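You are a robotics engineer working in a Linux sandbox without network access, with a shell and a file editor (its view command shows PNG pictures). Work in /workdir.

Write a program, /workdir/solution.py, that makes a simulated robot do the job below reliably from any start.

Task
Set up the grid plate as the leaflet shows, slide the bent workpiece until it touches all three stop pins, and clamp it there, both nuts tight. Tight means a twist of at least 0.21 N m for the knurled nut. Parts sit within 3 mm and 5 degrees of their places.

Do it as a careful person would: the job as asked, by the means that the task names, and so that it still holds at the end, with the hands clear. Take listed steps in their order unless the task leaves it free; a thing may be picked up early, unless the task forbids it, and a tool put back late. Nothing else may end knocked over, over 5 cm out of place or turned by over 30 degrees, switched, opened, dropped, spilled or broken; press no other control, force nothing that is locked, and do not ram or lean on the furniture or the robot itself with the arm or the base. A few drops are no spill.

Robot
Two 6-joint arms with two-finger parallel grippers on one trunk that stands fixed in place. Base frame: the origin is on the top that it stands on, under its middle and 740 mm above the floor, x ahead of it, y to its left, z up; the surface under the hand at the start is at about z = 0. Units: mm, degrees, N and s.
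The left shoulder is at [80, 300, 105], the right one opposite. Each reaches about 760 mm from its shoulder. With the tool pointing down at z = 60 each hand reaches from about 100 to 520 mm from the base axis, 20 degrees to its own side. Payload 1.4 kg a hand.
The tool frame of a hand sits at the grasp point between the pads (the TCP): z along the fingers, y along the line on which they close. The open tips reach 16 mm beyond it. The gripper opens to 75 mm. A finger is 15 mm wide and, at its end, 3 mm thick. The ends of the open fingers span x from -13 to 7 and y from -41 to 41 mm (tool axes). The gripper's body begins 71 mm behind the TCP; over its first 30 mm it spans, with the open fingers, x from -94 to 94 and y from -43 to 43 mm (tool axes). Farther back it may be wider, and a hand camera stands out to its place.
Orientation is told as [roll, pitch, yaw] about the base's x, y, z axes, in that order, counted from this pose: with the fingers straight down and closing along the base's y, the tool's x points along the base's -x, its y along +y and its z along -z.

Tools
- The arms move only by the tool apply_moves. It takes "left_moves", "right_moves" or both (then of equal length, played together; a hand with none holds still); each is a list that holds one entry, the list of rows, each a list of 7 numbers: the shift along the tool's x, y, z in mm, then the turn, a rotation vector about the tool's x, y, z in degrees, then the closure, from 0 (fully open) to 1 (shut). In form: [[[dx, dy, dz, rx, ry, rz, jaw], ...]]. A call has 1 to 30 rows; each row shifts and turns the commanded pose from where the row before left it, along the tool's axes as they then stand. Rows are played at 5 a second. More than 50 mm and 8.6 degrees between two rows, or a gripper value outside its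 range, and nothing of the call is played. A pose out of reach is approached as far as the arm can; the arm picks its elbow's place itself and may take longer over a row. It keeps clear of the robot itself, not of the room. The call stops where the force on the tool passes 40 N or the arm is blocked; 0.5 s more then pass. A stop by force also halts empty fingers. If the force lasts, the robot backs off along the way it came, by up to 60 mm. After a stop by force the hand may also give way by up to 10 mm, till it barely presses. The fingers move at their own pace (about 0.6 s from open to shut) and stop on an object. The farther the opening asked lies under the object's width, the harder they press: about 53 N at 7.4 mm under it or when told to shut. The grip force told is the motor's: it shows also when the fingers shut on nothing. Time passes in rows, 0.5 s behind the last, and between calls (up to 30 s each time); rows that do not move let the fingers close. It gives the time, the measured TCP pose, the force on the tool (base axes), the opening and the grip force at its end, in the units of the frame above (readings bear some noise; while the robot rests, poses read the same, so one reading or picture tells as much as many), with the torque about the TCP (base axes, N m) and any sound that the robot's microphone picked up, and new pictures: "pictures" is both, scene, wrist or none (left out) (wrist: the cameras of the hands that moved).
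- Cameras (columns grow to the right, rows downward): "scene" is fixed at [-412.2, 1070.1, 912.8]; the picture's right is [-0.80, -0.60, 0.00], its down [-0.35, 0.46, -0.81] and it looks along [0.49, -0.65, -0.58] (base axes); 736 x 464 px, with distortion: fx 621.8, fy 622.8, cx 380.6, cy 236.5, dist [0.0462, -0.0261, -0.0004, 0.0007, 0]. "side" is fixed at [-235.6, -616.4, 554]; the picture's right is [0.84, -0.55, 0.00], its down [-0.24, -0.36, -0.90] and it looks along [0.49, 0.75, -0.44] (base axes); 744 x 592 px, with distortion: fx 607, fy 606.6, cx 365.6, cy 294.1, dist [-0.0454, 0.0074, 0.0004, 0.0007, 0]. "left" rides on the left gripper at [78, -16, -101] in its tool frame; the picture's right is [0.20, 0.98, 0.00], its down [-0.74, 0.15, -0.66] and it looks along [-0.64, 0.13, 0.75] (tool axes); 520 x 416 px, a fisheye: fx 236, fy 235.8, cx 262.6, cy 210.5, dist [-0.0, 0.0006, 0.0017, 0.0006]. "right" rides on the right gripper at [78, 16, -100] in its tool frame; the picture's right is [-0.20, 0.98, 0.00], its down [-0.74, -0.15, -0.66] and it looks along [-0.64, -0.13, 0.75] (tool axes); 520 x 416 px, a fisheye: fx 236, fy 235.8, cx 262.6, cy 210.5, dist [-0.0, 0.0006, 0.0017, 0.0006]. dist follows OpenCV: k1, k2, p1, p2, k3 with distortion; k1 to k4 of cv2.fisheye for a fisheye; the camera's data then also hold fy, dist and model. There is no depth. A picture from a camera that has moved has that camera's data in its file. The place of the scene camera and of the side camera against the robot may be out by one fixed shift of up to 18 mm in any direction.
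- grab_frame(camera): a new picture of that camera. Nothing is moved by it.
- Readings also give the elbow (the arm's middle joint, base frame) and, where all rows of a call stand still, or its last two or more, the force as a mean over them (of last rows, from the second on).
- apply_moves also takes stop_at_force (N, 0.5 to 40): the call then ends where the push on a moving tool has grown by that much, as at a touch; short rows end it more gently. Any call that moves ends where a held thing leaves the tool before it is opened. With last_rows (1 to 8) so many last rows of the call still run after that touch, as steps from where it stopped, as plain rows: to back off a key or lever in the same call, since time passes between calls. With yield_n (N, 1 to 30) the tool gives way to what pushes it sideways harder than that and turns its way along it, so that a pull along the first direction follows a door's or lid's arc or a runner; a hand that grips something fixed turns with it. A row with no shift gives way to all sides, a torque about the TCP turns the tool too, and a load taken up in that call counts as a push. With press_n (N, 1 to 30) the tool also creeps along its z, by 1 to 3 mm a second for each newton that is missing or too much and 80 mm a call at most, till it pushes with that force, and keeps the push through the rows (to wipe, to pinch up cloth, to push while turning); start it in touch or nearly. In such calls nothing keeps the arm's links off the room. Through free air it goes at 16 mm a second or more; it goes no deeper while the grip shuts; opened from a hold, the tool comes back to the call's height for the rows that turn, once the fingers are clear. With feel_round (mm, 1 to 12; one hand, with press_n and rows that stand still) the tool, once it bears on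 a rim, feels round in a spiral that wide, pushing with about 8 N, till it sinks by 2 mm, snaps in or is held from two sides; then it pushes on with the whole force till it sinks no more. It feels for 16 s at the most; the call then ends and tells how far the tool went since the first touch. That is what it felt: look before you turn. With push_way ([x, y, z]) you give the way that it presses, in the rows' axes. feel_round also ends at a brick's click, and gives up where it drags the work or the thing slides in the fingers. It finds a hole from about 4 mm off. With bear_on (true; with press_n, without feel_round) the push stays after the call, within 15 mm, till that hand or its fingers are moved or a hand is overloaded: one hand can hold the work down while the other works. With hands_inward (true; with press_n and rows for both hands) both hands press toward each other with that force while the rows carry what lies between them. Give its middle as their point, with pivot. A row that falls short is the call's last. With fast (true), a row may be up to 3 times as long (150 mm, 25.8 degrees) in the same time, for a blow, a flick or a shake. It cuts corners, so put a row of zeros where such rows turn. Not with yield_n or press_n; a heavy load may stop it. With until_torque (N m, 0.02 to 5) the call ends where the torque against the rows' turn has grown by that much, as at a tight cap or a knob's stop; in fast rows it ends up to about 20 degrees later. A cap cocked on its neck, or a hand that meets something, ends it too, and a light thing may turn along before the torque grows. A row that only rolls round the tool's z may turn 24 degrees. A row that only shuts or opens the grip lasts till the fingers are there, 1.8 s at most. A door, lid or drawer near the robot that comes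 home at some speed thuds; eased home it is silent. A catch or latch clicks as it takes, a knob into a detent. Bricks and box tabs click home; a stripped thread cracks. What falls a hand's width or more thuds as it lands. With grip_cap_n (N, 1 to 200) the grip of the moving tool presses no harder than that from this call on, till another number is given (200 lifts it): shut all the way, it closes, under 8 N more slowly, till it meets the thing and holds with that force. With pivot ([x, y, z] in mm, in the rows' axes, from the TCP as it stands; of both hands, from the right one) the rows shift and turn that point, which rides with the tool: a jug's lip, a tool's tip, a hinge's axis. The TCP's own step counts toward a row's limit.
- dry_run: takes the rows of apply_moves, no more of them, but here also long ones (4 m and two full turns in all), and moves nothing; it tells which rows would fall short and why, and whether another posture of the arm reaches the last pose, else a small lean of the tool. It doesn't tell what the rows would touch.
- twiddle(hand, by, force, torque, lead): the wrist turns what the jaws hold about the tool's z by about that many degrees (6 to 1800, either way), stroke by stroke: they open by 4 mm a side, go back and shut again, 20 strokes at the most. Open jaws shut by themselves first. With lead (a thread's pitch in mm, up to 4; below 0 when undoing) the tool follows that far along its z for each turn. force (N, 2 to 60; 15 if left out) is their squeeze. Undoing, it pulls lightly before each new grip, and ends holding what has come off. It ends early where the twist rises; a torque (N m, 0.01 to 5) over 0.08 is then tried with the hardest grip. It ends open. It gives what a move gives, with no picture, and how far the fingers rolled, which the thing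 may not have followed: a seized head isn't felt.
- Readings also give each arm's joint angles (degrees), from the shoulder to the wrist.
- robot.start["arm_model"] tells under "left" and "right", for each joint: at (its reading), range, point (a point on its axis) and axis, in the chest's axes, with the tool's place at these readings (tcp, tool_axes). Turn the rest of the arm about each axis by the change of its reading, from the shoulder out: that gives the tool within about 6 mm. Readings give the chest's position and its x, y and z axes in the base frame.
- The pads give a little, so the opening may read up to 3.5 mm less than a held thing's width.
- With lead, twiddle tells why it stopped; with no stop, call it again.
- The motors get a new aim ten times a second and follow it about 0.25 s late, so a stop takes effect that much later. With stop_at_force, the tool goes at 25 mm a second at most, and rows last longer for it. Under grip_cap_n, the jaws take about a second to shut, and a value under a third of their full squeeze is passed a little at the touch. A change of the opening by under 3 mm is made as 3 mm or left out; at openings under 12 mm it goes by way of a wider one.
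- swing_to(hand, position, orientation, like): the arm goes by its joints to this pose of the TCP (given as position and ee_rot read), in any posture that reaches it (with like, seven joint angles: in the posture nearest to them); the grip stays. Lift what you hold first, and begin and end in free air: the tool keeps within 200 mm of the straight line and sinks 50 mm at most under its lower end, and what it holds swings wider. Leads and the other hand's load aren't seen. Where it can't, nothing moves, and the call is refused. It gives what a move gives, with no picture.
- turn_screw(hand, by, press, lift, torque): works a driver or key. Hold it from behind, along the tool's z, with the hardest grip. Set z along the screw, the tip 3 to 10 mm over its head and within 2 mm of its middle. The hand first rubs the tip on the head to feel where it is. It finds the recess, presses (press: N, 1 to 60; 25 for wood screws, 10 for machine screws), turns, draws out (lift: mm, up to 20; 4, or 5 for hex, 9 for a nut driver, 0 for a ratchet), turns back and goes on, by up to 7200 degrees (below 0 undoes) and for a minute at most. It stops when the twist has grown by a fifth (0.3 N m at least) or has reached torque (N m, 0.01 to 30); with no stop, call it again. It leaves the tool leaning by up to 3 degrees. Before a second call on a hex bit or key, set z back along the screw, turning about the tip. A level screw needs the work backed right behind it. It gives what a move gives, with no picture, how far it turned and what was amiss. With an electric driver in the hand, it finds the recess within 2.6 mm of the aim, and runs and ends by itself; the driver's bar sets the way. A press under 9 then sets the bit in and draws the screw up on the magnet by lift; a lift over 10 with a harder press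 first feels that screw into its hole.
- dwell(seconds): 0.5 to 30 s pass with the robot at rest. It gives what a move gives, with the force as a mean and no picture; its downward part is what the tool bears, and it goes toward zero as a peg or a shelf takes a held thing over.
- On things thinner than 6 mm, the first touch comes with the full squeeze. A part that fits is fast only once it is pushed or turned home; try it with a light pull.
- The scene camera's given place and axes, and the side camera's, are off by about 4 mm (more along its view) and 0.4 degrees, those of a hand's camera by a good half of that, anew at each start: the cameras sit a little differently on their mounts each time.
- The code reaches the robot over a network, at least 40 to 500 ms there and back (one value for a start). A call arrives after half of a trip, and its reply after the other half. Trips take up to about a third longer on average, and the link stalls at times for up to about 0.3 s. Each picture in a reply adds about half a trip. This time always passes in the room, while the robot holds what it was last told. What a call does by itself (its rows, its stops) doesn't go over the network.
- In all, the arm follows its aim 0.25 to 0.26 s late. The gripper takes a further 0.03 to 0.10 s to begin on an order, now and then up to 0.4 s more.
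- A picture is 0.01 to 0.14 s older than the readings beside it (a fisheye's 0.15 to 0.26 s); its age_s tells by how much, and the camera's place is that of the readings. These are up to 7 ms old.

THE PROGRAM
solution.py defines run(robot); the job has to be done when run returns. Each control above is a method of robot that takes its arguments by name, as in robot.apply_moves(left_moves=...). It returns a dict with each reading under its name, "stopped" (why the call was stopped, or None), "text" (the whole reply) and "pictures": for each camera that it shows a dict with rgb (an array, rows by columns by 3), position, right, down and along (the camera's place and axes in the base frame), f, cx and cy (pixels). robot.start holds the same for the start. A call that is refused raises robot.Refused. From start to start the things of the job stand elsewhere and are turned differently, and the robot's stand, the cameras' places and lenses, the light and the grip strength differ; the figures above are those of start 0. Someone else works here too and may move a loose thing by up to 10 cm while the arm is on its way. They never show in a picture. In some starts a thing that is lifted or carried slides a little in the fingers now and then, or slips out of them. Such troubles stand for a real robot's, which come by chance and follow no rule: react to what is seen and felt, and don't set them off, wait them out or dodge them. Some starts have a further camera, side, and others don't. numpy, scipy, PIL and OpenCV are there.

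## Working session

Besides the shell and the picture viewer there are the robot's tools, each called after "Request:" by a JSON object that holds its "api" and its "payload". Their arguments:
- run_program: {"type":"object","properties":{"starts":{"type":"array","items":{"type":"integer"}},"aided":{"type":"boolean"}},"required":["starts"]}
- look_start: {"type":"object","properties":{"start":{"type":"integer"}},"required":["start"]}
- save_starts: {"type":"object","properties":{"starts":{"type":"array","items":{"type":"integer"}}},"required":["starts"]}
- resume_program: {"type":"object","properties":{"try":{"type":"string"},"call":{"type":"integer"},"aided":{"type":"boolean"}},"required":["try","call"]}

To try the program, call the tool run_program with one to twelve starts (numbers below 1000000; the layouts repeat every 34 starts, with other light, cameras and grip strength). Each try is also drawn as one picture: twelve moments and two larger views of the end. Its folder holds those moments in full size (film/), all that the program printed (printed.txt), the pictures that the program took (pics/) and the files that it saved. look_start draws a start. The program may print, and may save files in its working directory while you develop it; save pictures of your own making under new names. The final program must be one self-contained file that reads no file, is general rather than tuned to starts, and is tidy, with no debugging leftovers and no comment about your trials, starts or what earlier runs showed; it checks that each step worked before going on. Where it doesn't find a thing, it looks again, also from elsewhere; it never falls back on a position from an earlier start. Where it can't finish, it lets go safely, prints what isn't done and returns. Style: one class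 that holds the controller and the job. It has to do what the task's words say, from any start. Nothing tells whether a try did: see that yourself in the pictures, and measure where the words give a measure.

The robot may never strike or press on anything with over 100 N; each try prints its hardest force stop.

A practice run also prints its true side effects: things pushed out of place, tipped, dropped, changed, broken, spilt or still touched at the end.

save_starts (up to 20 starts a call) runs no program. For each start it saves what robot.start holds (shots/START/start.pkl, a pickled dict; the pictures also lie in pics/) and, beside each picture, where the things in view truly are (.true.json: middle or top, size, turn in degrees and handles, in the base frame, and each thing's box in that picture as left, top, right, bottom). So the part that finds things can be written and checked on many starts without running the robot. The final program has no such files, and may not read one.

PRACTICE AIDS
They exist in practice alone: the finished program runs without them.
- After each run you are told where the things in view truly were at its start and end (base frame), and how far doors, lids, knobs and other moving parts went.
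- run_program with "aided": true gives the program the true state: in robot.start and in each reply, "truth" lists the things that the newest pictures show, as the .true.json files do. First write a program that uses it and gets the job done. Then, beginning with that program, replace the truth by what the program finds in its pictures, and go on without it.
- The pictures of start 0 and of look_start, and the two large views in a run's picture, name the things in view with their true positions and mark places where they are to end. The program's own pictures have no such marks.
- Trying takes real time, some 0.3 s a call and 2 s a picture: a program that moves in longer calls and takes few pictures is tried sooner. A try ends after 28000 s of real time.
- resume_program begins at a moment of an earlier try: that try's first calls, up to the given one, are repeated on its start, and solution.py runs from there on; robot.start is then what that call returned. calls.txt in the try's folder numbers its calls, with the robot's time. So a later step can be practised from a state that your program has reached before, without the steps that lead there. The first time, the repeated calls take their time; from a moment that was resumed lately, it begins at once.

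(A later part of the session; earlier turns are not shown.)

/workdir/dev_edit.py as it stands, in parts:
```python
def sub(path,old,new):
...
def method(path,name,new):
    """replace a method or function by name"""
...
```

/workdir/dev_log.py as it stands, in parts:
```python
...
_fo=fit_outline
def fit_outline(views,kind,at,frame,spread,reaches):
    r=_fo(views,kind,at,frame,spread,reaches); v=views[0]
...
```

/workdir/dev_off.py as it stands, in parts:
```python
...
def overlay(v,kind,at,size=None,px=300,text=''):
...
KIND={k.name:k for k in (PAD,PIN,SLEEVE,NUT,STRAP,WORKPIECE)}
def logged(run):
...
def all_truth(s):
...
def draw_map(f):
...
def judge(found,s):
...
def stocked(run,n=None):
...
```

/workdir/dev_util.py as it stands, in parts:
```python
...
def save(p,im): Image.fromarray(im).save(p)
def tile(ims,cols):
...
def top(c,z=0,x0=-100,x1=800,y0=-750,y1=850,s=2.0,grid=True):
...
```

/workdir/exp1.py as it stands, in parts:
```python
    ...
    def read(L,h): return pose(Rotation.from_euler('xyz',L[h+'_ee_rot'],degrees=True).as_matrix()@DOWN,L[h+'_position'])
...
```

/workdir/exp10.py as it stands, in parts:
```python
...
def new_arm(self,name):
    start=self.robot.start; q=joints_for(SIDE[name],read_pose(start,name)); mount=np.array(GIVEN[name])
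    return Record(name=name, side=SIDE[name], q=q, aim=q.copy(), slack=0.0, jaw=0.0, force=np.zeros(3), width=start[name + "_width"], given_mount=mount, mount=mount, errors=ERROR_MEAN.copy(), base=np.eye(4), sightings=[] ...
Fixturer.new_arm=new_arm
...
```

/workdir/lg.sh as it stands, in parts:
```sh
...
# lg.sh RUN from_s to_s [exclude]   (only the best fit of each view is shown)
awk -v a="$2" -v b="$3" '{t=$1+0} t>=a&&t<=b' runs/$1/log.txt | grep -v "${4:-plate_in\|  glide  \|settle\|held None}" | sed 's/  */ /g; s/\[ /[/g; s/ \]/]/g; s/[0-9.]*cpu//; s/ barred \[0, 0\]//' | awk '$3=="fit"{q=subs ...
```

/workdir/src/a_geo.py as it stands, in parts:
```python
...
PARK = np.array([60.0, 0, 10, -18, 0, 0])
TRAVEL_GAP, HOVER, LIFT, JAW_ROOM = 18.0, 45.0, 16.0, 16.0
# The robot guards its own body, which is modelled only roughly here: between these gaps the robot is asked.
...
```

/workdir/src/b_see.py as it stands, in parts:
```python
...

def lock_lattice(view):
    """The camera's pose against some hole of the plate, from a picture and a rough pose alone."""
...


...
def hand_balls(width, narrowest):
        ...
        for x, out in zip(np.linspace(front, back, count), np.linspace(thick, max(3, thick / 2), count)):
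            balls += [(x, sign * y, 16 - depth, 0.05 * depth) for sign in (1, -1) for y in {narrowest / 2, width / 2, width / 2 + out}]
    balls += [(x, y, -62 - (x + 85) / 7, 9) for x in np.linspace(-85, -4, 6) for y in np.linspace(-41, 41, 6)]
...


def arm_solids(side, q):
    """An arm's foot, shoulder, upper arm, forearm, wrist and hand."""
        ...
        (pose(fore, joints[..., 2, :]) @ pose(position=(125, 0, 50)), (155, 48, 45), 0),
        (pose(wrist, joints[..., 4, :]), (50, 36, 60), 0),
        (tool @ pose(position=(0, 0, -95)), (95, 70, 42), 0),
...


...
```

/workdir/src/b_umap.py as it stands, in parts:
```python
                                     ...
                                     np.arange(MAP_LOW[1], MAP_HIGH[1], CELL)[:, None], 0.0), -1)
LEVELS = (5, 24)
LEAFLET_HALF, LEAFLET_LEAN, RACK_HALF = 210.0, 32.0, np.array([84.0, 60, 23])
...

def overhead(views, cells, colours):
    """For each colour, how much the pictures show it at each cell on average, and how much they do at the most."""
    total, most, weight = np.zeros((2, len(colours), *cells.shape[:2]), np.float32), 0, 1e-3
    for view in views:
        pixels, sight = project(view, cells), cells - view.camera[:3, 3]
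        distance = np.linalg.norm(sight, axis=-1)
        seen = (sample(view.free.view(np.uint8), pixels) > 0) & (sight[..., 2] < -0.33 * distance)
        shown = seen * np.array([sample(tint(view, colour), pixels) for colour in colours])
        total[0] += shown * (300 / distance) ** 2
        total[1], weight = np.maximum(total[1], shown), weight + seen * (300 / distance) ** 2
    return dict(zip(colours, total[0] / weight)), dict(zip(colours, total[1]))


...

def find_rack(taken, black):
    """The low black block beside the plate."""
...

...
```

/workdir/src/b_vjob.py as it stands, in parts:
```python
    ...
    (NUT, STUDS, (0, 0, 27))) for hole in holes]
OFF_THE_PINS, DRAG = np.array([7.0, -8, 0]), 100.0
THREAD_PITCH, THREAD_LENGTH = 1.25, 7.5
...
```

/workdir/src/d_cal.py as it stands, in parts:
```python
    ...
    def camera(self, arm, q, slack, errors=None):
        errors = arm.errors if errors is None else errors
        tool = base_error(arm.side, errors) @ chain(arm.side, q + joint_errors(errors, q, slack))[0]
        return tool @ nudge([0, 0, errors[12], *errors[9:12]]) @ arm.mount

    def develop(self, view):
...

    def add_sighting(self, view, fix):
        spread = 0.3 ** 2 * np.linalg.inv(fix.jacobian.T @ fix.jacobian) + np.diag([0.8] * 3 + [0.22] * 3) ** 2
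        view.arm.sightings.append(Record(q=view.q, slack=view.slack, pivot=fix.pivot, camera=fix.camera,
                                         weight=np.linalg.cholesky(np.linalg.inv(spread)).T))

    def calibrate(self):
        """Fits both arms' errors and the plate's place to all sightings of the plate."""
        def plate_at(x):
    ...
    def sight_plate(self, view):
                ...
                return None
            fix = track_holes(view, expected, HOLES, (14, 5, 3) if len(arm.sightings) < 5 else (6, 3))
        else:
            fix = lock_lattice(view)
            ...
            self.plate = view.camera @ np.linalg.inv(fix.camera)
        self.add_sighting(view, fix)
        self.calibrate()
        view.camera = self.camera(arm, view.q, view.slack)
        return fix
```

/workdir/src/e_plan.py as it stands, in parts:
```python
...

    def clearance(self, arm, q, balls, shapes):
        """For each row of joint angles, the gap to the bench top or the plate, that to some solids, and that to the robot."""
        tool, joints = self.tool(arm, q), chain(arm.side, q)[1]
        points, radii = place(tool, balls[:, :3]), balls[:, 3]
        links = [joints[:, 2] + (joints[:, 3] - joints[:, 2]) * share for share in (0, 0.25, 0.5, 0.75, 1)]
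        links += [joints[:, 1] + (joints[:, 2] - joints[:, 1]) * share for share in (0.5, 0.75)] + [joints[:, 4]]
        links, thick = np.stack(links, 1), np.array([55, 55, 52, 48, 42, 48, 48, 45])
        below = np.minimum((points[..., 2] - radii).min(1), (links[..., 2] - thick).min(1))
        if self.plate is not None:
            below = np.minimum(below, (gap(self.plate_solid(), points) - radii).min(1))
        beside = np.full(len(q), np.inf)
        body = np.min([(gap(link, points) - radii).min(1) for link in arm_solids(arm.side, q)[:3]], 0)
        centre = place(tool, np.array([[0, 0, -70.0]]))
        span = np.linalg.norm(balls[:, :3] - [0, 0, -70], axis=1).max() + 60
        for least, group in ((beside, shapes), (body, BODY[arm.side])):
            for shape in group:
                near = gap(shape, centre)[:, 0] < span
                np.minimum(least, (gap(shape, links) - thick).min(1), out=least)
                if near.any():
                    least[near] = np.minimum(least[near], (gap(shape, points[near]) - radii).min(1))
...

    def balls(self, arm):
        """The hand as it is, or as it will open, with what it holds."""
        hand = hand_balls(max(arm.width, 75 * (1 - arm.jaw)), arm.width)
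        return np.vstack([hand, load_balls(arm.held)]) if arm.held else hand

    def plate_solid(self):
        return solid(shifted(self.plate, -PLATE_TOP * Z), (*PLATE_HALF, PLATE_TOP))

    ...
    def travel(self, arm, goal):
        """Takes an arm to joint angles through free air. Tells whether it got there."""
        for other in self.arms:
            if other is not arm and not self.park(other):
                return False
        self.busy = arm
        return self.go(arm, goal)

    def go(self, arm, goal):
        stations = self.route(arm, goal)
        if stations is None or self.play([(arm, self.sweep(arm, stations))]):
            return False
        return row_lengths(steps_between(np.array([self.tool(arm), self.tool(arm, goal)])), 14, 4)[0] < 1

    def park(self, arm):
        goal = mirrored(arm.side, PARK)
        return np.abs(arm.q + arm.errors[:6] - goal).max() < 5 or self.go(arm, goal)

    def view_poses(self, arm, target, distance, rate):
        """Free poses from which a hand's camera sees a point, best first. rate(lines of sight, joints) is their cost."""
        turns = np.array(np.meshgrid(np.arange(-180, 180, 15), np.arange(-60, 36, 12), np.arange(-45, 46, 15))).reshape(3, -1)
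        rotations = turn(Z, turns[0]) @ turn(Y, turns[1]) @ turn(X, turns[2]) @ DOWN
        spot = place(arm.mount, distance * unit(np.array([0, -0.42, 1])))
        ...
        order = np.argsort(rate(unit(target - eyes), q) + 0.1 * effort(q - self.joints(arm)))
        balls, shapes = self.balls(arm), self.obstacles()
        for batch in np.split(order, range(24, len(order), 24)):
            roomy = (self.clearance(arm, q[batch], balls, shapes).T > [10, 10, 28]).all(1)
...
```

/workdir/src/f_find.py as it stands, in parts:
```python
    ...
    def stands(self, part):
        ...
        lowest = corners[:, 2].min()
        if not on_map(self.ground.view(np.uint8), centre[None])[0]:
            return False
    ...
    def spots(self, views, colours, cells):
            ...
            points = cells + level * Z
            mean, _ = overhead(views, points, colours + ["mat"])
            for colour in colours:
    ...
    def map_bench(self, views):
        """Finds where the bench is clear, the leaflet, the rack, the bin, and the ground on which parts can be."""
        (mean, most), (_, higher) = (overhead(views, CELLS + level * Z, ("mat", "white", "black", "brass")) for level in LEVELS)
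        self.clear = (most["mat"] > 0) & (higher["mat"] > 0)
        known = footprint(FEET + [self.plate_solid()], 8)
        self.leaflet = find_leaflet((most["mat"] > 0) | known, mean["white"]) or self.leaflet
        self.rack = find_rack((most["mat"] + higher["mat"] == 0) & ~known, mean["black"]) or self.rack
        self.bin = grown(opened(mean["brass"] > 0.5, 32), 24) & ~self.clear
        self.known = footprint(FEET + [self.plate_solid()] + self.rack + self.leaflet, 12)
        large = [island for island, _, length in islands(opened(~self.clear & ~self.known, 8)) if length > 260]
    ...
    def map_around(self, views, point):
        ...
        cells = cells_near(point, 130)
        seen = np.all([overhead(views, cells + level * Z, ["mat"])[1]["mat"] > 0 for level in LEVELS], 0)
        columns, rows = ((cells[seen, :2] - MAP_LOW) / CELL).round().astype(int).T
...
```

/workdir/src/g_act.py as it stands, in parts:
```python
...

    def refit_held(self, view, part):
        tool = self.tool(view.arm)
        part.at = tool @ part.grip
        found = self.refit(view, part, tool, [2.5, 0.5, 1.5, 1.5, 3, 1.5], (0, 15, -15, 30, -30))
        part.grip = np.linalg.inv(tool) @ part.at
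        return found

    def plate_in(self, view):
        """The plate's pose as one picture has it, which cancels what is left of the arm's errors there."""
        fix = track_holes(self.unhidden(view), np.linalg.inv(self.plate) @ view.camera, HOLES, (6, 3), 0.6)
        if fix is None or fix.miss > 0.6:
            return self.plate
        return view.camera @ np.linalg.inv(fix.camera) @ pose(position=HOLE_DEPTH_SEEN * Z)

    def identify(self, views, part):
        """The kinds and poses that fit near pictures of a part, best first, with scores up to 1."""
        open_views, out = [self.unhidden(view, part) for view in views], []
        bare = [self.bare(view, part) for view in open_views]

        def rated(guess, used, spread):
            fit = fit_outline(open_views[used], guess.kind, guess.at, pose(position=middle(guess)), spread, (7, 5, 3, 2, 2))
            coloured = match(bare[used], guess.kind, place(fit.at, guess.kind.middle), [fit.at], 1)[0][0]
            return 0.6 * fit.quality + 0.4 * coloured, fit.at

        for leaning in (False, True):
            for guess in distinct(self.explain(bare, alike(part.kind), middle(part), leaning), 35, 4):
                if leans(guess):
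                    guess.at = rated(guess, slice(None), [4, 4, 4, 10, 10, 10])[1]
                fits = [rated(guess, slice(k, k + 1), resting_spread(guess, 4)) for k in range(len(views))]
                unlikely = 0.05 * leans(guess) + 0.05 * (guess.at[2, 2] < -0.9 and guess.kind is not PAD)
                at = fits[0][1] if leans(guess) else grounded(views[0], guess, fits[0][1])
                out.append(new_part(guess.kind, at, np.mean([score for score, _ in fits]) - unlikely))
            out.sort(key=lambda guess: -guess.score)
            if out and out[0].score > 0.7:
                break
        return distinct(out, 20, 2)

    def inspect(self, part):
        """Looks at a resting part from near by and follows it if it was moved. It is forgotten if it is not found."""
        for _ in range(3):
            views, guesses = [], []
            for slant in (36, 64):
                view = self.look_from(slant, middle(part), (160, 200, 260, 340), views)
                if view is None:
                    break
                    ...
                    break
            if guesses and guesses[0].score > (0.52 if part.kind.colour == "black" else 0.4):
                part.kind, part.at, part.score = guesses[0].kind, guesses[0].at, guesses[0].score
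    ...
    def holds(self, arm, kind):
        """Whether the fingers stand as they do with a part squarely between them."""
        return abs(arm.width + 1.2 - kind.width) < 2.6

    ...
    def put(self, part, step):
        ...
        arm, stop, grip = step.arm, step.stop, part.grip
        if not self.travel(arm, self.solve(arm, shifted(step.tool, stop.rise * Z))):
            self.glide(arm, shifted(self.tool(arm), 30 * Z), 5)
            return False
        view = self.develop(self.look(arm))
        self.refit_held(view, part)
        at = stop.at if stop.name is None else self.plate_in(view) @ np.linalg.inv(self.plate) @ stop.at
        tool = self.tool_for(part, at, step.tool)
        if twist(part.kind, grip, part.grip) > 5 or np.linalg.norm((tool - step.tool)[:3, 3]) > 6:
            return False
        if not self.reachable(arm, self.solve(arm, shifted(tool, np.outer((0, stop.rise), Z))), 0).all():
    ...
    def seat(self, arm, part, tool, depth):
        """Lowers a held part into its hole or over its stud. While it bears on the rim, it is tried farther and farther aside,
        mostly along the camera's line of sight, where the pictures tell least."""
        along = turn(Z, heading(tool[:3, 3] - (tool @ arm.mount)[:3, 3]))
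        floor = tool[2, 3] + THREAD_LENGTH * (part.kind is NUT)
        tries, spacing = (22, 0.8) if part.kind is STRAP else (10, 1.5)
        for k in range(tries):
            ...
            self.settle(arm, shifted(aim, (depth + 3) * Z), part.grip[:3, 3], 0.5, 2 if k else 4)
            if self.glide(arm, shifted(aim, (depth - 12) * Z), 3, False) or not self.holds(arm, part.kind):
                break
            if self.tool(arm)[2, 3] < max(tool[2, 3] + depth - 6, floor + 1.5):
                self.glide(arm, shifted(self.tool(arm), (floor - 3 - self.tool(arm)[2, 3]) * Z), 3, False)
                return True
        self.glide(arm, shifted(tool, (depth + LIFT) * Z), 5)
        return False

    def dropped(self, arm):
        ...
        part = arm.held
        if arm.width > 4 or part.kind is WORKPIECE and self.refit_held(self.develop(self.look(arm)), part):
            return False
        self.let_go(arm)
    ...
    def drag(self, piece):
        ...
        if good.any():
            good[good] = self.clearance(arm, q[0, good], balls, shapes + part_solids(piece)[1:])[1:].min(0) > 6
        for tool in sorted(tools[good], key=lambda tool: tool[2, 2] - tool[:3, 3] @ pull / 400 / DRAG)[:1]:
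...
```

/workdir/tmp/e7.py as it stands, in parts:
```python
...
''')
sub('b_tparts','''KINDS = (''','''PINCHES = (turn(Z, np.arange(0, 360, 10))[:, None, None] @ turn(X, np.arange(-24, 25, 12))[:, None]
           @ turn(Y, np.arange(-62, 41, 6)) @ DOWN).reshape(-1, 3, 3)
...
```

```bash
cd /workdir && cat > tmp/e8.py <<'EOF'
from dev_edit import *
# wrist motor, jaw sweep
sub('b_see','''            balls += [(x, sign * y, 16 - depth, 0.05 * depth) for sign in (1, -1) for y in {narrowest / 2, width / 2, width / 2 + out}]''',
'''            across = [*np.arange(narrowest, width - 3, 22) / 2, width / 2, width / 2 + out]
            balls += [(x, sign * y, 16 - depth, 0.05 * depth) for sign in (1, -1) for y in across]''')
sub('b_see','''        (pose(wrist, joints[..., 4, :]), (50, 36, 60), 0),''','''        (pose(wrist, joints[..., 4, :]) @ pose(position=(26, 0, 0)), (76, 36, 60), 0),''')
method('e_plan','clearance','''
    def clearance(self, arm, q, balls, shapes):
        """For each row of joint angles, the gap to the bench top or the plate, that to some solids, and that to the robot."""
        tool, (links, thick) = self.tool(arm, q), link_balls(arm.side, q)
        points, radii = place(tool, balls[:, :3]), balls[:, 3]
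        below = np.minimum((points[..., 2] - radii).min(1), (links[..., 2] - thick).min(1))
        beside = np.full(len(q), np.inf)
        body = np.min([(gap(link, points) - radii).min(1) for link in arm_solids(arm.side, q)[:3]], 0)
        centre = place(tool, np.array([[0, 0, -70.0]]))
        span = np.linalg.norm(balls[:, :3] - [0, 0, -70], axis=1).max() + 60
        plate = [] if self.plate is None else [self.plate_solid()]
        for least, group in ((below, plate), (beside, shapes), (body, BODY[arm.side])):
            for shape in group:
                near = gap(shape, centre)[:, 0] < span
                np.minimum(least, (gap(shape, links) - thick).min(1), out=least)
                if near.any():
                    least[near] = np.minimum(least[near], (gap(shape, points[near]) - radii).min(1))
        return np.array([below, beside, body])
''')
sub('b_see','''def arm_solids(side, q):''','''def link_balls(side, q):
    """The middles and radii of balls that stand for the upper arm, the forearm, the wrist and the wrist's motor."""
    _, joints, axes = chain(side, q)
    _, shoulder, elbow, knuckle, wrist, _ = np.moveaxis(joints, -2, 0)
    middles = [shoulder + (elbow - shoulder) * share for share in (0.5, 0.75)]
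    middles += [elbow + (knuckle - elbow) * share for share in (0, 0.25, 0.5, 0.75, 1)]
    middles += [wrist + (knuckle - wrist) * 0.1 + axes[..., 4, :] * out for out in (0, 48, 72)]
    return np.stack(middles, -2), np.array([48, 48, 55, 55, 52, 48, 44, 45, 42, 42])


def arm_solids(side, q):''')
method('e_plan','balls','''
    def balls(self, arm):
        """The hand with what it holds, or with the room that its fingers need for their next move."""
        if arm.held:
            return np.vstack([hand_balls(arm.width, arm.width), load_balls(arm.held)])
        return hand_balls(*sorted([arm.width, 75 * (1 - arm.jaw)], reverse=True))
''')
sub('e_plan','''        balls, shapes = self.balls(arm), self.obstacles()
        for batch''','''        balls, shapes = hand_balls(75, 0), self.obstacles()
        for batch''')
method('e_plan','go','''
    def go(self, arm, goal):
        """Takes an arm along a route. Out of a dead end it first goes back the way it came."""
        stations = self.route(arm, goal)
        while stations is None and arm.trail and self.route(arm, mirrored(arm.side, PARK)) is None:
            self.play([(arm, self.sweep(arm, [arm.trail.pop()]))])
            stations = self.route(arm, goal)
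        if stations is None:
            return False
        arm.trail = [*arm.trail, self.joints(arm), *stations[:-1]][-12:]
        if self.play([(arm, self.sweep(arm, stations))]):
            return False
        return row_lengths(steps_between(np.array([self.tool(arm), self.tool(arm, goal)])), 14, 4)[0] < 1
''')
sub('e_plan','''        """Takes an arm to joint angles through free air. Tells whether it got there."""
        for other in self.arms:
            if other is not arm and not self.park(other):
                return False
''','''        """Takes an arm to joint angles through free air, with the other one parked. Tells whether it got there."""
        if not self.reachable(arm, goal, -6) or not self.park(self.arms[arm is self.arms[0]]):
            return False
''')
sub('c_arm','sightings=[], failures=[], barred=[], held=None','sightings=[], failures=[], barred=[], trail=[], held=None')
# calibration feedback
sub('d_cal','''            fix = track_holes(view, expected, HOLES, (14, 5, 3) if len(arm.sightings) < 5 else (6, 3))
''','''            fix = find_holes(view, expected, 0.004)
''')
sub('b_see','''def lock_lattice(view):''','''def find_holes(view, camera, trust):
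    """The fit of the plate's holes from a camera pose that is near to the truth, or a little farther off. Or None."""
    fixes = [track_holes(view, camera, HOLES, reaches, trust) for reaches in ((6, 3), (14, 5, 3))]
    return max((fix for fix in fixes if fix and fix.miss < 0.65), key=lambda fix: len(fix.holes), default=None)


def lock_lattice(view):''')
sub('d_cal','''        self.add_sighting(view, fix)
        self.calibrate()
        view.camera = self.camera(arm, view.q, view.slack)
        return fix
''','''        self.add_sighting(view, fix)
        return fix
''')
sub('d_cal','''    def add_sighting(self, view, fix):
''','''    def add_sighting(self, view, fix):
        """Calibrates anew with the fit of the plate's holes in one more picture."""
''')
sub('d_cal','''np.linalg.inv(spread)).T))
''','''np.linalg.inv(spread)).T))
        self.calibrate()
        view.camera = self.camera(view.arm, view.q, view.slack)
''')
sub('d_cal','''base_error(arm.side, errors)
        return fit
''','''base_error(arm.side, errors)
''')
method('g_act','plate_in','''
    def plate_in(self, view):
        """The plate's pose as one picture has it, which cancels what is left of the arm's errors there.
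        If much is left, the picture is also used for the calibration."""
        fix = find_holes(self.unhidden(view), np.linalg.inv(self.plate) @ view.camera, 0.6)
        if fix is None:
            return self.plate
        seen = np.linalg.inv(fix.camera) @ pose(position=HOLE_DEPTH_SEEN * Z)
        if len(fix.holes) > 6 and np.linalg.norm((view.camera @ seen - self.plate)[:3, 3]) > 4.5:
            self.add_sighting(view, fix)
        return view.camera @ seen
''')
method('g_act','refit','''
    def refit(self, view, part, frame, spread, moves=()):
        """Corrects a part's pose from a picture, if it is about where it was taken to be, or where one of some moves
        in a frame would have put it."""
        view = self.unhidden(view, part)
        trials = [(part.at, reaches, 0) for reaches in (REACHES[-4:], REACHES[-6:], REACHES)]
        trials += [(frame @ move @ np.linalg.inv(frame) @ part.at, REACHES[-6:], 0.05) for move in moves]
        best, found = 0.7 if part.kind is WORKPIECE else 0.5, False
        for guess, reaches, handicap in trials:
            fit = fit_outline([view], part.kind, guess, frame, spread, reaches)
            merit = fit.quality - handicap - 0.008 * bool(moves) * np.sum((fit.change[:6] / spread) ** 2)
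            if merit > max(best + 0.02, 0.68 * bool(handicap)):
                best, found, part.at = merit, True, fit.at
            if best > 0.89:
                break
        return found
''')
method('g_act','refit_held','''
    def refit_held(self, view, part):
        """Finds where a part lies in the fingers; it may have slid down or swivelled."""
        tool = self.tool(view.arm)
        part.at = tool @ part.grip
        slips = [pose(turn(Y, angle), -slide * tool[2, :3] * (X + Z)) for slide in (0, 6, 12, 18) for angle in (0, 15, -15, 30, -30)]
        self.refit(view, part, tool, [2.5, 0.5, 1.5, 1.5, 3, 1.5], slips[1:])
        part.grip = np.linalg.inv(tool) @ part.at
''')
sub('b_tparts','''def fit_outline(''','''REACHES = (22, 14, 9, 6, 4, 3, 2, 2)


def fit_outline(''')
sub('g_act','''        return abs(arm.width + 1.2 - kind.width) < 2.6''','''        return abs(arm.width + 1.2 - kind.width) < 2.6 and arm.width > EMPTY''')
sub('a_geo','''TRAVEL_GAP, HOVER, LIFT, JAW_ROOM = 18.0, 45.0, 16.0, 16.0''','''TRAVEL_GAP, HOVER, LIFT, JAW_ROOM, EMPTY = 18.0, 45.0, 16.0, 16.0, 0.6''')
sub('g_act','''        if arm.width > 4 or part.kind is WORKPIECE and self.refit_held(self.develop(self.look(arm)), part):
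''','''        if arm.width > EMPTY:
''')
sub('g_act','''        if not self.travel(arm, self.solve(arm, shifted(step.tool, stop.rise * Z))):
            self.glide(arm, shifted(self.tool(arm), 30 * Z), 5)
            return False
        view = self.develop(self.look(arm))
        self.refit_held(view, part)
        at = stop.at if stop.name is None else self.plate_in(view) @ np.linalg.inv(self.plate) @ stop.at
        tool = self.tool_for(part, at, step.tool)
        if twist(part.kind, grip, part.grip) > 5 or np.linalg.norm((tool - step.tool)[:3, 3]) > 6:
''','''        arrived = self.travel(arm, self.solve(arm, shifted(step.tool, stop.rise * Z)))
        if not arrived:
            self.glide(arm, shifted(self.tool(arm), 30 * Z), 5)
        view = self.develop(self.look(arm))
        at = stop.at if stop.name is None else self.plate_in(view) @ np.linalg.inv(self.plate) @ stop.at
        self.refit_held(view, part)
        tool = self.tool_for(part, at, step.tool)
        if not arrived or twist(part.kind, grip, part.grip) > 5 or np.linalg.norm((tool - step.tool)[:3, 3]) > 7:
''')
sub('g_act','''            if self.glide(arm, shifted(aim, (depth - 12) * Z), 3, False) or not self.holds(arm, part.kind):
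                break
            if self.tool(arm)[2, 3] < max(tool[2, 3] + depth - 6, floor + 1.5):
                self.glide(arm, shifted(self.tool(arm), (floor - 3 - self.tool(arm)[2, 3]) * Z), 3, False)
                return True
        self.glide(arm, shifted(tool, (depth + LIFT) * Z), 5)
''','''            aim[2, 3] = max(self.tool(arm)[2, 3], rim + 3) - 15
            if self.glide(arm, aim, 3, False) or not self.holds(arm, part.kind):
                break
            here = self.tool(arm)
            if here[2, 3] < max(rim - 6, floor + 1.5):
                self.glide(arm, shifted(here, (floor - 3 - here[2, 3]) * Z), 3, False)
                return True
            if here[2, 3] > rim + 4.5:
                part.grip = shifted(part.grip, (rim - here[2, 3]) * here[2, :3] * (X + Z))
                break
        self.glide(arm, shifted(self.tool(arm), (max(rim - self.tool(arm)[2, 3], 0) + LIFT + 4) * Z), 5)
''')
sub('g_act','''        floor = tool[2, 3] + THREAD_LENGTH * (part.kind is NUT)
''','''        rim, floor = tool[2, 3] + depth, tool[2, 3] + THREAD_LENGTH * (part.kind is NUT)
''')
sub('g_act','''mostly along the camera's line of sight, where the pictures tell least."""''','''mostly along the camera's line of sight, where the pictures tell least. If it bears too early, it hangs lower."""''')
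sub('b_vjob','np.array([7.0, -8, 0])','np.array([8.0, -9, 0])')
sub('f_find','''        if not on_map(self.ground.view(np.uint8), centre[None])[0]:''','''        if (centre[:2] < MAP_LOW).any() or (centre[:2] > MAP_HIGH).any() or not on_map(self.ground.view(np.uint8), centre[None])[0]:''')
EOF
PYTHONPATH=. python tmp/e8.py && cat > t_held.py <<'EOF'
exec(open('/workdir/dev_off.py').read())
import re
for run in sys.argv[1:]:
    f,L,get=logged(run); log=open(sorted(glob.glob(f'runs/{run}*'))[0]+'/log.txt').read()
    held=sorted({int(m) for m in re.findall(r'plan \w+ held [lr][^\n]*\n(?:[^\n]*(?:plate_in|dry_run|apply_moves)[^\n]*\n)*[^\n]*  fit v(\d+)',log)}); out=[]
    for n in held:
        d=L[n]; a=[a for a in f.arms if a.name==d['hand']][0]; a.errors=d['errors']; a.base=base_error(a.side,a.errors); a.q,a.slack=d['q'],d['slack']
        v=get(n); name,a0,*_=d['fits'][0]; p=new_part(KIND[name],a0,1); g=p.grip=np.linalg.inv(f.tool(a))@a0; f.parts=[p]; t=time.time()
        f.refit_held(v,p); q=fit_outline([v],p.kind,p.at,f.tool(a),[.1]*6,(2,)).quality
        mv=place(p.grip,p.kind.middle)-place(g,p.kind.middle); tw=twist(p.kind,g,p.grip)
        if np.linalg.norm(mv)>2.5 or tw>4 or q<.7: out.append(f'v{n} {name} q{q:.2f} {mv.round(1)} {tw:.0f}deg {time.time()-t:.1f}s')
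    print(run,len(held),*out,sep='\n  ')
EOF
python t_held.py 022_start13 022_start6 022_start25 022_start1 022_start20
```

```text
022_start13
  25
  v26 pad q1.00 [-0.9  0.1  0.9] 13deg 0.1s
  v38 pin q0.19 [ 0. -0.  0.] 0deg 0.3s
  v39 pin q0.33 [ 0. -0. -0.] 0deg 0.3s
  v40 pin q0.57 [-0.2  0.   0.1] 1deg 0.4s
  v48 pin q0.07 [0. 0. 0.] 0deg 0.5s
  v49 pin q0.97 [ 4.   0.  12.9] 1deg 0.3s
  v51 pin q0.95 [0.9 0.  2.4] 6deg 0.1s
  v64 sleeve q0.68 [ 0.8 -0.1  0.2] 1deg 0.5s
  v98 nut q0.80 [-2.4  0.4  0.6] 2deg 0.6s
  v103 nut q1.00 [2.3 0.2 2.2] 6deg 0.7s
  v111 nut q0.80 [-1.4 -0.1  2.4] 1deg 0.7s
022_start6
  17
  v28 pad q1.00 [-0.3  0.2  0.4] 12deg 0.2s
  v38 pad q0.94 [-2.9 -0.6  1.5] 1deg 0.0s
022_start25
  15
  v26 pad q1.00 [ 0.  -0.3  0.9] 11deg 0.2s
  v30 pad q1.00 [-1.4 -0.5 -1. ] 12deg 0.2s
  v54 sleeve q0.69 [-0.3  0.1 -0.2] 1deg 0.5s
022_start1
  13
  v76 workpiece q0.36 [0. 0. 0.] 0deg 0.9s
  v89 workpiece q0.34 [ 0. -0. -0.] 0deg 0.8s
022_start20
  9
  v38 pin q1.00 [2.9 0.2 0.2] 1deg 0.0s
```

```bash
cd /workdir && grep "fit v26 " runs/022_start13/log.txt runs/022_start25/log.txt | cut -c1-140; grep "fit v28 " runs/022_start6/log.txt | cut -c1-120;  grep "fit v103 " runs/022_start13/log.txt | cut -c1-120 | head -3; cat > show2.py <<'EOF'
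exec(open('/workdir/dev_off.py').read())
ims=[]
for arg in sys.argv[1:]:
    run,n=arg.split(':'); n=int(n); f,L,get=logged(run)
    d=L[n]; a=[a for a in f.arms if a.name==d['hand']][0]; a.errors=d['errors']; a.base=base_error(a.side,a.errors); a.q,a.slack=d['q'],d['slack']
    v=get(n); name,a0,a1,*_=d['fits'][0]; p=new_part(KIND[name],a0,1); p.grip=np.linalg.inv(f.tool(a))@a0; f.parts=[p]; f.refit_held(v,p)
    ims+=[overlay(v,p.kind,a1,text='old'),overlay(v,p.kind,p.at,text='new')]
save('tmp/a.png',tile(ims,len(ims) if len(ims)<7 else 4))
EOF
python show2.py 022_start13:26 022_start25:26 022_start6:28 022_start13:103
```

```text
runs/022_start13/log.txt:210s #77   fit v26 pad q=0.88 [-0.5 -0.   0.2  0.  -2.1  0.  -0.1] at [305.2 137.7  60.5]
runs/022_start25/log.txt:216s #80   fit v26 pad q=0.86 [ 0.6 -0.1 -0.1  0.2 -1.2 -0.1  0. ] at [ 308.4 -261.9   60.4]
runs/022_start25/log.txt:216s #80   fit v26 pad q=0.86 [ 0.5 -0.1 -0.1  0.2 -1.1 -0.1  0. ] at [ 308.4 -261.9   60.3]
runs/022_start25/log.txt:216s #80   fit v26 pad q=0.86 [ 0.6 -0.1 -0.1  0.2 -1.2 -0.1  0. ] at [ 308.4 -261.9   60.4]
221s #82   fit v28 pad q=0.85 [ 0.4 -0.  -0.4 -0.2 -2.9  0.   0.1] at [306.3 190.3  61.5]
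221s #82   fit v28 pad q=0.89 [ 0.5 -0.  -0.4 -0.1 -3.   0.   0.1] at [306.3 190.3  61.6]
1096s #674   fit v103 nut q=0.26 [-1.8 -0.3 -0.8  0.2 -0.2  0.1 -0. ] at [120.6 102.2  29.5]
1096s #674   fit v103 nut q=0.84 [ 2.9  0.2  1.3 -0.4 -0.9  0.3 -0.3] at [120.   98.3  26.3]
1096s #674   fit v103 nut q=0.84 [ 2.8  0.2  1.3 -0.4 -0.5  0.3 -0.2] at [120.   98.3  26.3]
```

View /workdir/tmp/a.png

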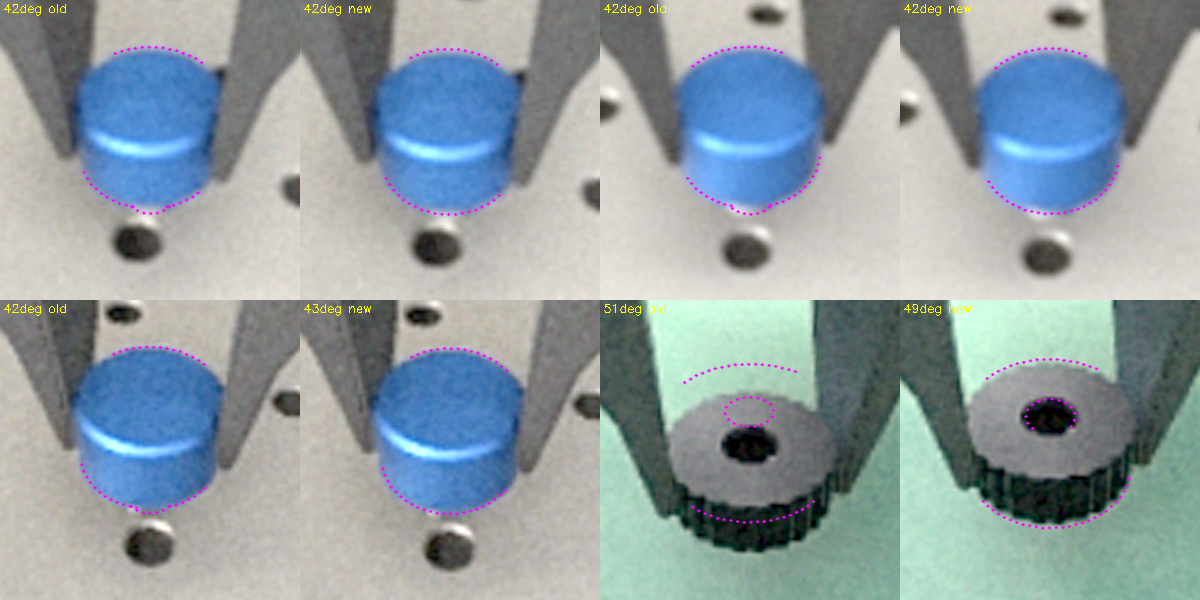

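```bash
cd /workdir && cat > tmp/e9.py <<'EOF'
from dev_edit import *
sub('g_act','''        trials += [(frame @ move @ np.linalg.inv(frame) @ part.at, REACHES[-6:], 0.05) for move in moves]''',
'''        trials += [(frame @ move @ np.linalg.inv(frame) @ part.at, REACHES[-6:], 0.05 + 0.3 * abs(move[0, 2])) for move in moves]''')
sub('g_act','''            if best > 0.89:''','''            if best > 0.83:''')
sub('g_act','for slide in (0, 6, 12, 18) for angle in (0, 15, -15, 30, -30)]','for angle in (0, 15, -15, 30, -30) for slide in range(0, 25, 6)]')
method('g_act','identify','''
    def identify(self, views, part):
        """The kinds and poses that fit near pictures of a part, best first, with scores up to 1."""
        open_views, out = [self.unhidden(view, part) for view in views], []
        bare = [self.bare(view, part) for view in open_views]
        steel = part.kind is WORKPIECE

        def rated(guess, used, spread):
            frame = pose(position=middle(guess))
            fit = fit_outline(open_views[used], guess.kind, guess.at, frame, spread, REACHES if steel else (7, 5, 3, 2, 2))
            coloured = match(bare[used], guess.kind, place(fit.at, guess.kind.middle), [fit.at], 1)[0][0]
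            return fit.quality if steel else 0.6 * fit.quality + 0.4 * coloured, fit.at

        for leaning in (False, True):
            guesses = distinct(self.explain(bare, alike(part.kind), middle(part), leaning), 35, 4)
            if steel:
                around = dots((-20, 0, 20), (-20, 0, 20)) if leaning else dots([0], [0])
                guesses += [new_part(WORKPIECE, part.at @ pose(turn(Z, yaw), at), 0) for at in around for yaw in (0, 14, -14)]
            for guess in guesses:
                if leans(guess):
                    guess.at = rated(guess, slice(None), [4, 4, 4, 10, 10, 10])[1]
                fits = [rated(guess, slice(k, k + 1), resting_spread(guess, 4 + 4 * steel)) for k in range(len(views))]
                unlikely = 0.05 * leans(guess) + 0.05 * (guess.at[2, 2] < -0.9 and guess.kind is not PAD)
                at = fits[0][1] if leans(guess) else grounded(views[0], guess, fits[0][1])
                out.append(new_part(guess.kind, at, np.mean([score for score, _ in fits]) - unlikely))
            out.sort(key=lambda guess: -guess.score)
            if out and out[0].score > (0.8 if steel else 0.7):
                break
        return distinct(out, 20, 2)
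''')
EOF
PYTHONPATH=. python tmp/e9.py; python t_held.py 022_start13 022_start25 | tr '\n' ';'; echo; cat > t_wp.py <<'EOF'
exec(open('/workdir/dev_off.py').read())
import re
def desc(g): return f"{g.score:.2f} {middle(g).round()} t{np.degrees(np.arccos(np.clip(g.at[2,2],-1,1))):.0f} y{heading(g.at[:3,0]):.0f}"
for run,cases in (('022_start1',[([60],(489,4,0),15,0),([61],(480,10,0),30,0),([67],(287.3,274.1,37),-90,1),([67],(310,290,37),-70,1)]),
   ('022_start2',[([47],(200,35,0),45,0),([50],(738,-182,0),60,0),([51],(-199,-174,0),60,0)]),('022_start13',None),('022_start6',None),('022_start25',None),('022_start20',None),('020_start10',None),('020_start12',None)):
    f,L,get=stocked(run,20); log=open(sorted(glob.glob(f'runs/{run}*'))[0]+'/log.txt').read()
    W=[p for p in f.parts if p.kind is WORKPIECE]; print(run,'rack',len(f.rack),'survey:',' | '.join(map(desc,W)))
    if cases is None:
        n=int(re.search(r'identify \[(\d+)\] workpiece',log).group(1)); cases=[([n],W[0].at[:3,3],heading(W[0].at[:3,0]),0)]
    for ns,at,yaw,placed in cases:
        p=new_part(WORKPIECE,pose(turn(Z,yaw),at),.5); f.parts=[p]
        if placed:
            for e in FIXTURE[:6]: q=new_part(e.kind,f.plate@e.at,1); q.home=e; f.parts.append(q)
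        t=time.time(); r=f.identify([get(n) for n in ns],p); print('   ',ns,' | '.join(map(desc,r)),f'{time.time()-t:.1f}s')
EOF
python t_wp.py
```

```text
022_start13;  25;  v38 pin q0.19 [ 0. -0.  0.] 0deg 0.4s;  v39 pin q0.33 [ 0. -0. -0.] 0deg 0.5s;  v40 pin q0.57 [-0.2  0.   0.1] 1deg 0.7s;  v48 pin q0.07 [0. 0. 0.] 0deg 0.7s;  v49 pin q0.97 [ 4.   0.  12.9] 1deg 0.1s;  v64 sleeve q0.68 [ 0.8 -0.1  0.2] 1deg 0.7s;  v98 nut q0.80 [-2.4  0.4  0.6] 2deg 0.8s;  v103 nut q0.84 [2.7 0.2 1.3] 1deg 0.9s;  v111 nut q0.80 [-1.4 -0.1  2.4] 1deg 0.8s;022_start25;  15;  v54 sleeve q0.69 [-0.3  0.1 -0.2] 1deg 0.8s;
022_start1 rack 0 survey: 0.64 [486.  11.   1.] t0 y15 | 0.62 [322. 554.   1.] t0 y-90
    [60] 0.80 [487.   9.   1.] t0 y8 | 0.61 [489.  -3.   1.] t0 y-172 2.4s
    [61] 0.78 [485.  10.   1.] t0 y8 | 0.41 [491.  -3.   2.] t1 y34 2.3s
    [67] 0.99 [291. 275.  38.] t0 y-90 | 0.51 [274. 306.  23.] t0 y0 0.5s
    [67] 0.71 [297. 265.  39.] t1 y-90 | 0.61 [294. 255.  66.] t28 y-116 2.5s
022_start2 rack 0 survey: 0.48 [200.  35.   1.] t0 y45 | 0.47 [ 739. -182.    1.] t0 y60
    [47] 0.58 [198.  46.   1.] t0 y-135 | 0.56 [153.  65.  22.] t0 y-45 3.8s
    [50] 0.97 [ 735. -182.    1.] t0 y62 | 0.46 [ 727. -183.    5.] t3 y-119 0.9s
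    [51] 0.40 [-202. -220.    1.] t0 y69 | 0.37 [-221. -204.    1.] t0 y42 2.4s
022_start13 rack 1 survey: 0.68 [445. -75.   1.] t0 y0
    [56] 0.98 [447. -73.   1.] t0 y-1 | 0.68 [446. -61.   2.] t1 y179 0.7s
022_start6 rack 0 survey: 0.63 [340. -50.   1.] t0 y30 | 0.57 [307. 536.   1.] t0 y-90
    [55] 0.86 [335. -46.   2.] t1 y36 | 0.63 [300. -31.   1.] t0 y-54 0.5s
022_start25 rack 1 survey: 0.53 [ 416. -490.    1.] t0 y60
    [45] 0.88 [ 411. -489.    1.] t0 y54 | 0.46 [ 389. -472.    1.] t0 y-126 2.4s
022_start20 rack 0 survey: 0.81 [ 395. -123.    1.] t0 y-90 | 0.58 [325. 439.   1.] t0 y-90
    [63] 1.00 [ 398. -128.    2.] t1 y-87 | 0.76 [ 398. -128.    3.] t1 y93 0.7s
020_start10 rack 0 survey: 0.84 [ 412. -220.    1.] t0 y-120 | 0.56 [335. 438.   1.] t0 y90
    [90] 0.97 [ 414. -221.    1.] t0 y-117 | 0.48 [ 431. -253.    2.] t0 y-27 0.6s
020_start12 rack 1 survey: 0.80 [448. -75.   1.] t0 y-90
    [51] 1.00 [446. -73.   1.] t0 y-95 | 0.63 [466. -61.   3.] t1 y-5 0.7s
```

```bash
cd /workdir && ls -d runs/*/views.pkl | tr '\n' ' ' | sed 's/runs.//g; s/.views.pkl//g'; cat > t_rack.py <<'EOF'
exec(open('/workdir/dev_off.py').read())
ims=[]
for run,c in (('022_start1',(322,554)),('022_start2',(200,35)),('022_start6',(307,536)),('022_start20',(325,439)),('020_start10',(335,438))):
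    f,L,get=logged(run); V=[get(k) for k in range(20)]; cells=cells_near(np.array(c),150)
    mean,most=overhead(V,cells+23*Z,("mat","black","any"))
    ims.append(cv2.resize((np.dstack([mean['black'],most['mat'],mean['any']])*255).astype(np.uint8),(300,300),interpolation=cv2.INTER_NEAREST))
save('tmp/a.png',tile(ims,5))
EOF
python t_rack.py
```

```text
011_start29 012_start0 013_start0 014_start0 015_start0 016_start0 016_start12 016_start29 019_start1 019_start10 019_start12 019_start2 019_start25 019_start6 020_start1 020_start10 020_start12 020_start2 020_start25 020_start6 022_start1 022_start13 022_start2 022_start20 022_start25 022_start6 023_start2 
```

View /workdir/tmp/a.png

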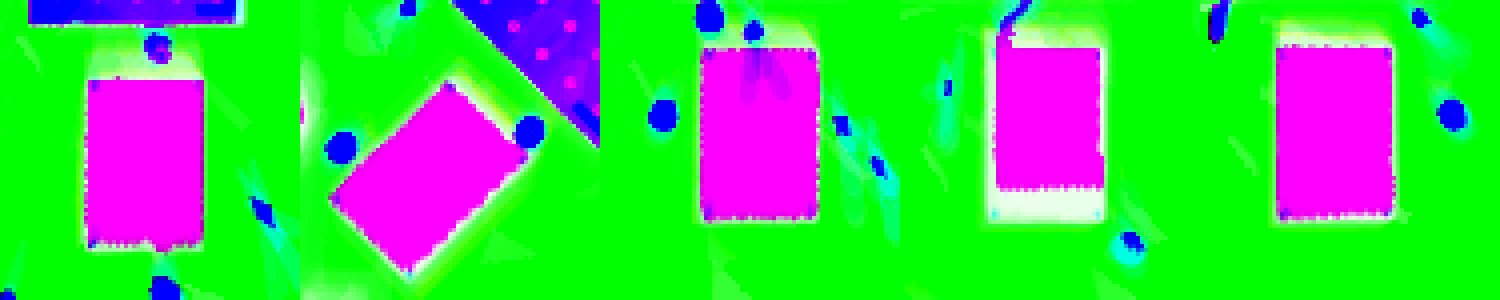

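```bash
cd /workdir && cat > tmp/e10.py <<'EOF'
from dev_edit import *
method('b_umap','overhead','''
def overhead(views, cells, colours):
    """For each colour, how much the pictures show it at each cell. Near pictures count most."""
    total, weight = np.zeros((len(colours), *cells.shape[:2]), np.float32), 1e-3
    for view in views:
        pixels, sight = project(view, cells), cells - view.camera[:3, 3]
        distance = np.linalg.norm(sight, axis=-1)
        seen = (sample(view.free.view(np.uint8), pixels) > 0) * (sight[..., 2] < -0.33 * distance) * (300 / distance) ** 2
        total += seen * np.array([sample(tint(view, colour), pixels) for colour in colours])
        weight = weight + seen
    return dict(zip(colours, total / weight))
''')
method('b_umap','find_rack','''
def find_rack(black):
    """The low black block beside the plate, from a map at the height of its top."""
    heart = ~grown(black < 0.6, 44) & (cv2.blur(black, (70, 70)) < 0.6)
    if not heart.any():
        return []
    rim = np.array([[x, y, 0] for x in np.linspace(-1, 1, 9) for y in np.linspace(-1, 1, 7) if max(abs(x), abs(y)) == 1])
    terms = [(layer, rim * (RACK_HALF + side * step)) for layer, side in ((black, -1), (1 - black, 1)) for step in (2, 8)]
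    at, score = best_fit(terms, CELLS[heart][:3000], np.arange(0, 180, 3)[None])
    return [solid(at, RACK_HALF)] if score > 0.72 else []
''')
sub('f_find','mean, _ = overhead(views, points','mean = overhead(views, points')
sub('f_find','''        (mean, most), (_, higher) = (overhead(views, CELLS + level * Z, ("mat", "white", "black", "brass")) for level in LEVELS)
        self.clear = (most["mat"] > 0) & (higher["mat"] > 0)
        known = footprint(FEET + [self.plate_solid()], 8)
        self.leaflet = find_leaflet((most["mat"] > 0) | known, mean["white"]) or self.leaflet
        self.rack = find_rack((most["mat"] + higher["mat"] == 0) & ~known, mean["black"]) or self.rack
        self.bin = grown(opened(mean["brass"] > 0.5, 32), 24) & ~self.clear
''','''        low, high = (overhead(views, CELLS + level * Z, ("mat", "white", "black", "brass")) for level in LEVELS)
        self.clear = np.minimum(low["mat"], high["mat"]) > SOME_MAT
        known = footprint(FEET + [self.plate_solid()], 8)
        self.leaflet = find_leaflet((low["mat"] > SOME_MAT) | known, low["white"]) or self.leaflet
        self.rack = find_rack(high["black"] * ~known) or self.rack
        self.bin = grown(opened(low["brass"] > 0.5, 32), 24) & ~self.clear
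''')
sub('f_find','["mat"])[1]["mat"] > 0 for','["mat"])["mat"] > SOME_MAT for')
sub('b_umap','LEVELS = (5, 24)','LEVELS, SOME_MAT = (5, 24), 0.04')
sub('g_act','''            if guesses and guesses[0].score > (0.52 if part.kind.colour == "black" else 0.4):''','''            if guesses and guesses[0].score > {"black": 0.52, "steel": 0.7}.get(part.kind.colour, 0.4):''')
EOF
PYTHONPATH=. python tmp/e10.py; cat > t_maps.py <<'EOF'
exec(open('/workdir/dev_off.py').read())
_bf=best_fit; S=[]
def best_fit(*a): r=_bf(*a); S.append(round(float(r[1]),2)); return r
ims=[]
for run in sys.argv[1:]:
    s=int(run.split('start')[1]); S.clear(); f,L,get=stocked(run); T=[t for t in all_truth(s) if 'leaf' in t['name']][0]
    ft=f.leaflet and place(f.leaflet[0].at,np.array([-56,0,-160.]))+96.5*unit(f.leaflet[0].at[:3,0]*(X+Y))
    print(run,S,'leaf',np.round(ft[:2]-T['centre'][:2]) if len(ft) else None,'rack',f.rack and f.rack[0].at[:2,3],judge(f.parts,s).split('||')[1],[w for w in judge(f.parts,s).split('||')[0].split('MISS:')[1:]] and 'MISS '+str([w[:28] for w in judge(f.parts,s).split('MISS:')[1:]]))
    ims.append(draw_map(f))
save('tmp/a.png',tile(ims,3))
EOF
python t_maps.py 022_start1 022_start2 022_start6 022_start13 022_start20 022_start25 020_start10 020_start12 016_start29
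```

```text
022_start1 [0.85, 0.77] leaf [-5.  3.] rack [312. 564.]  sle 0.46@153,-285 sle 0.35@367,654 []
022_start2 [0.83, 0.73] leaf [-0. -4.] rack [176.  60.]  nut 0.37@735,-113 sle 0.16@191,334 MISS ['sleeve[422.0, -559.0, 9.0] s']
022_start6 [0.85, 0.78] leaf [-3. -2.] rack [312. 520.]   []
022_start13 [0.88, 0.76] leaf [-5.  2.] rack [312. 468.]   []
022_start20 [0.81, 0.74] leaf [7. 2.] rack [316. 424.]   MISS ['pin[427.0, 183.0, 28.0] pin ']
022_start25 [0.86, 0.76] leaf [-3. -4.] rack [316.  68.]   []
020_start10 [0.89, 0.76] leaf [-5. -1.] rack [316. 420.]   []
020_start12 [0.9, 0.77] leaf [-5.  1.] rack [316. 468.]   []
016_start29 [0.86, 0.75] leaf [-6.  2.] rack [312. 272.]   []
```

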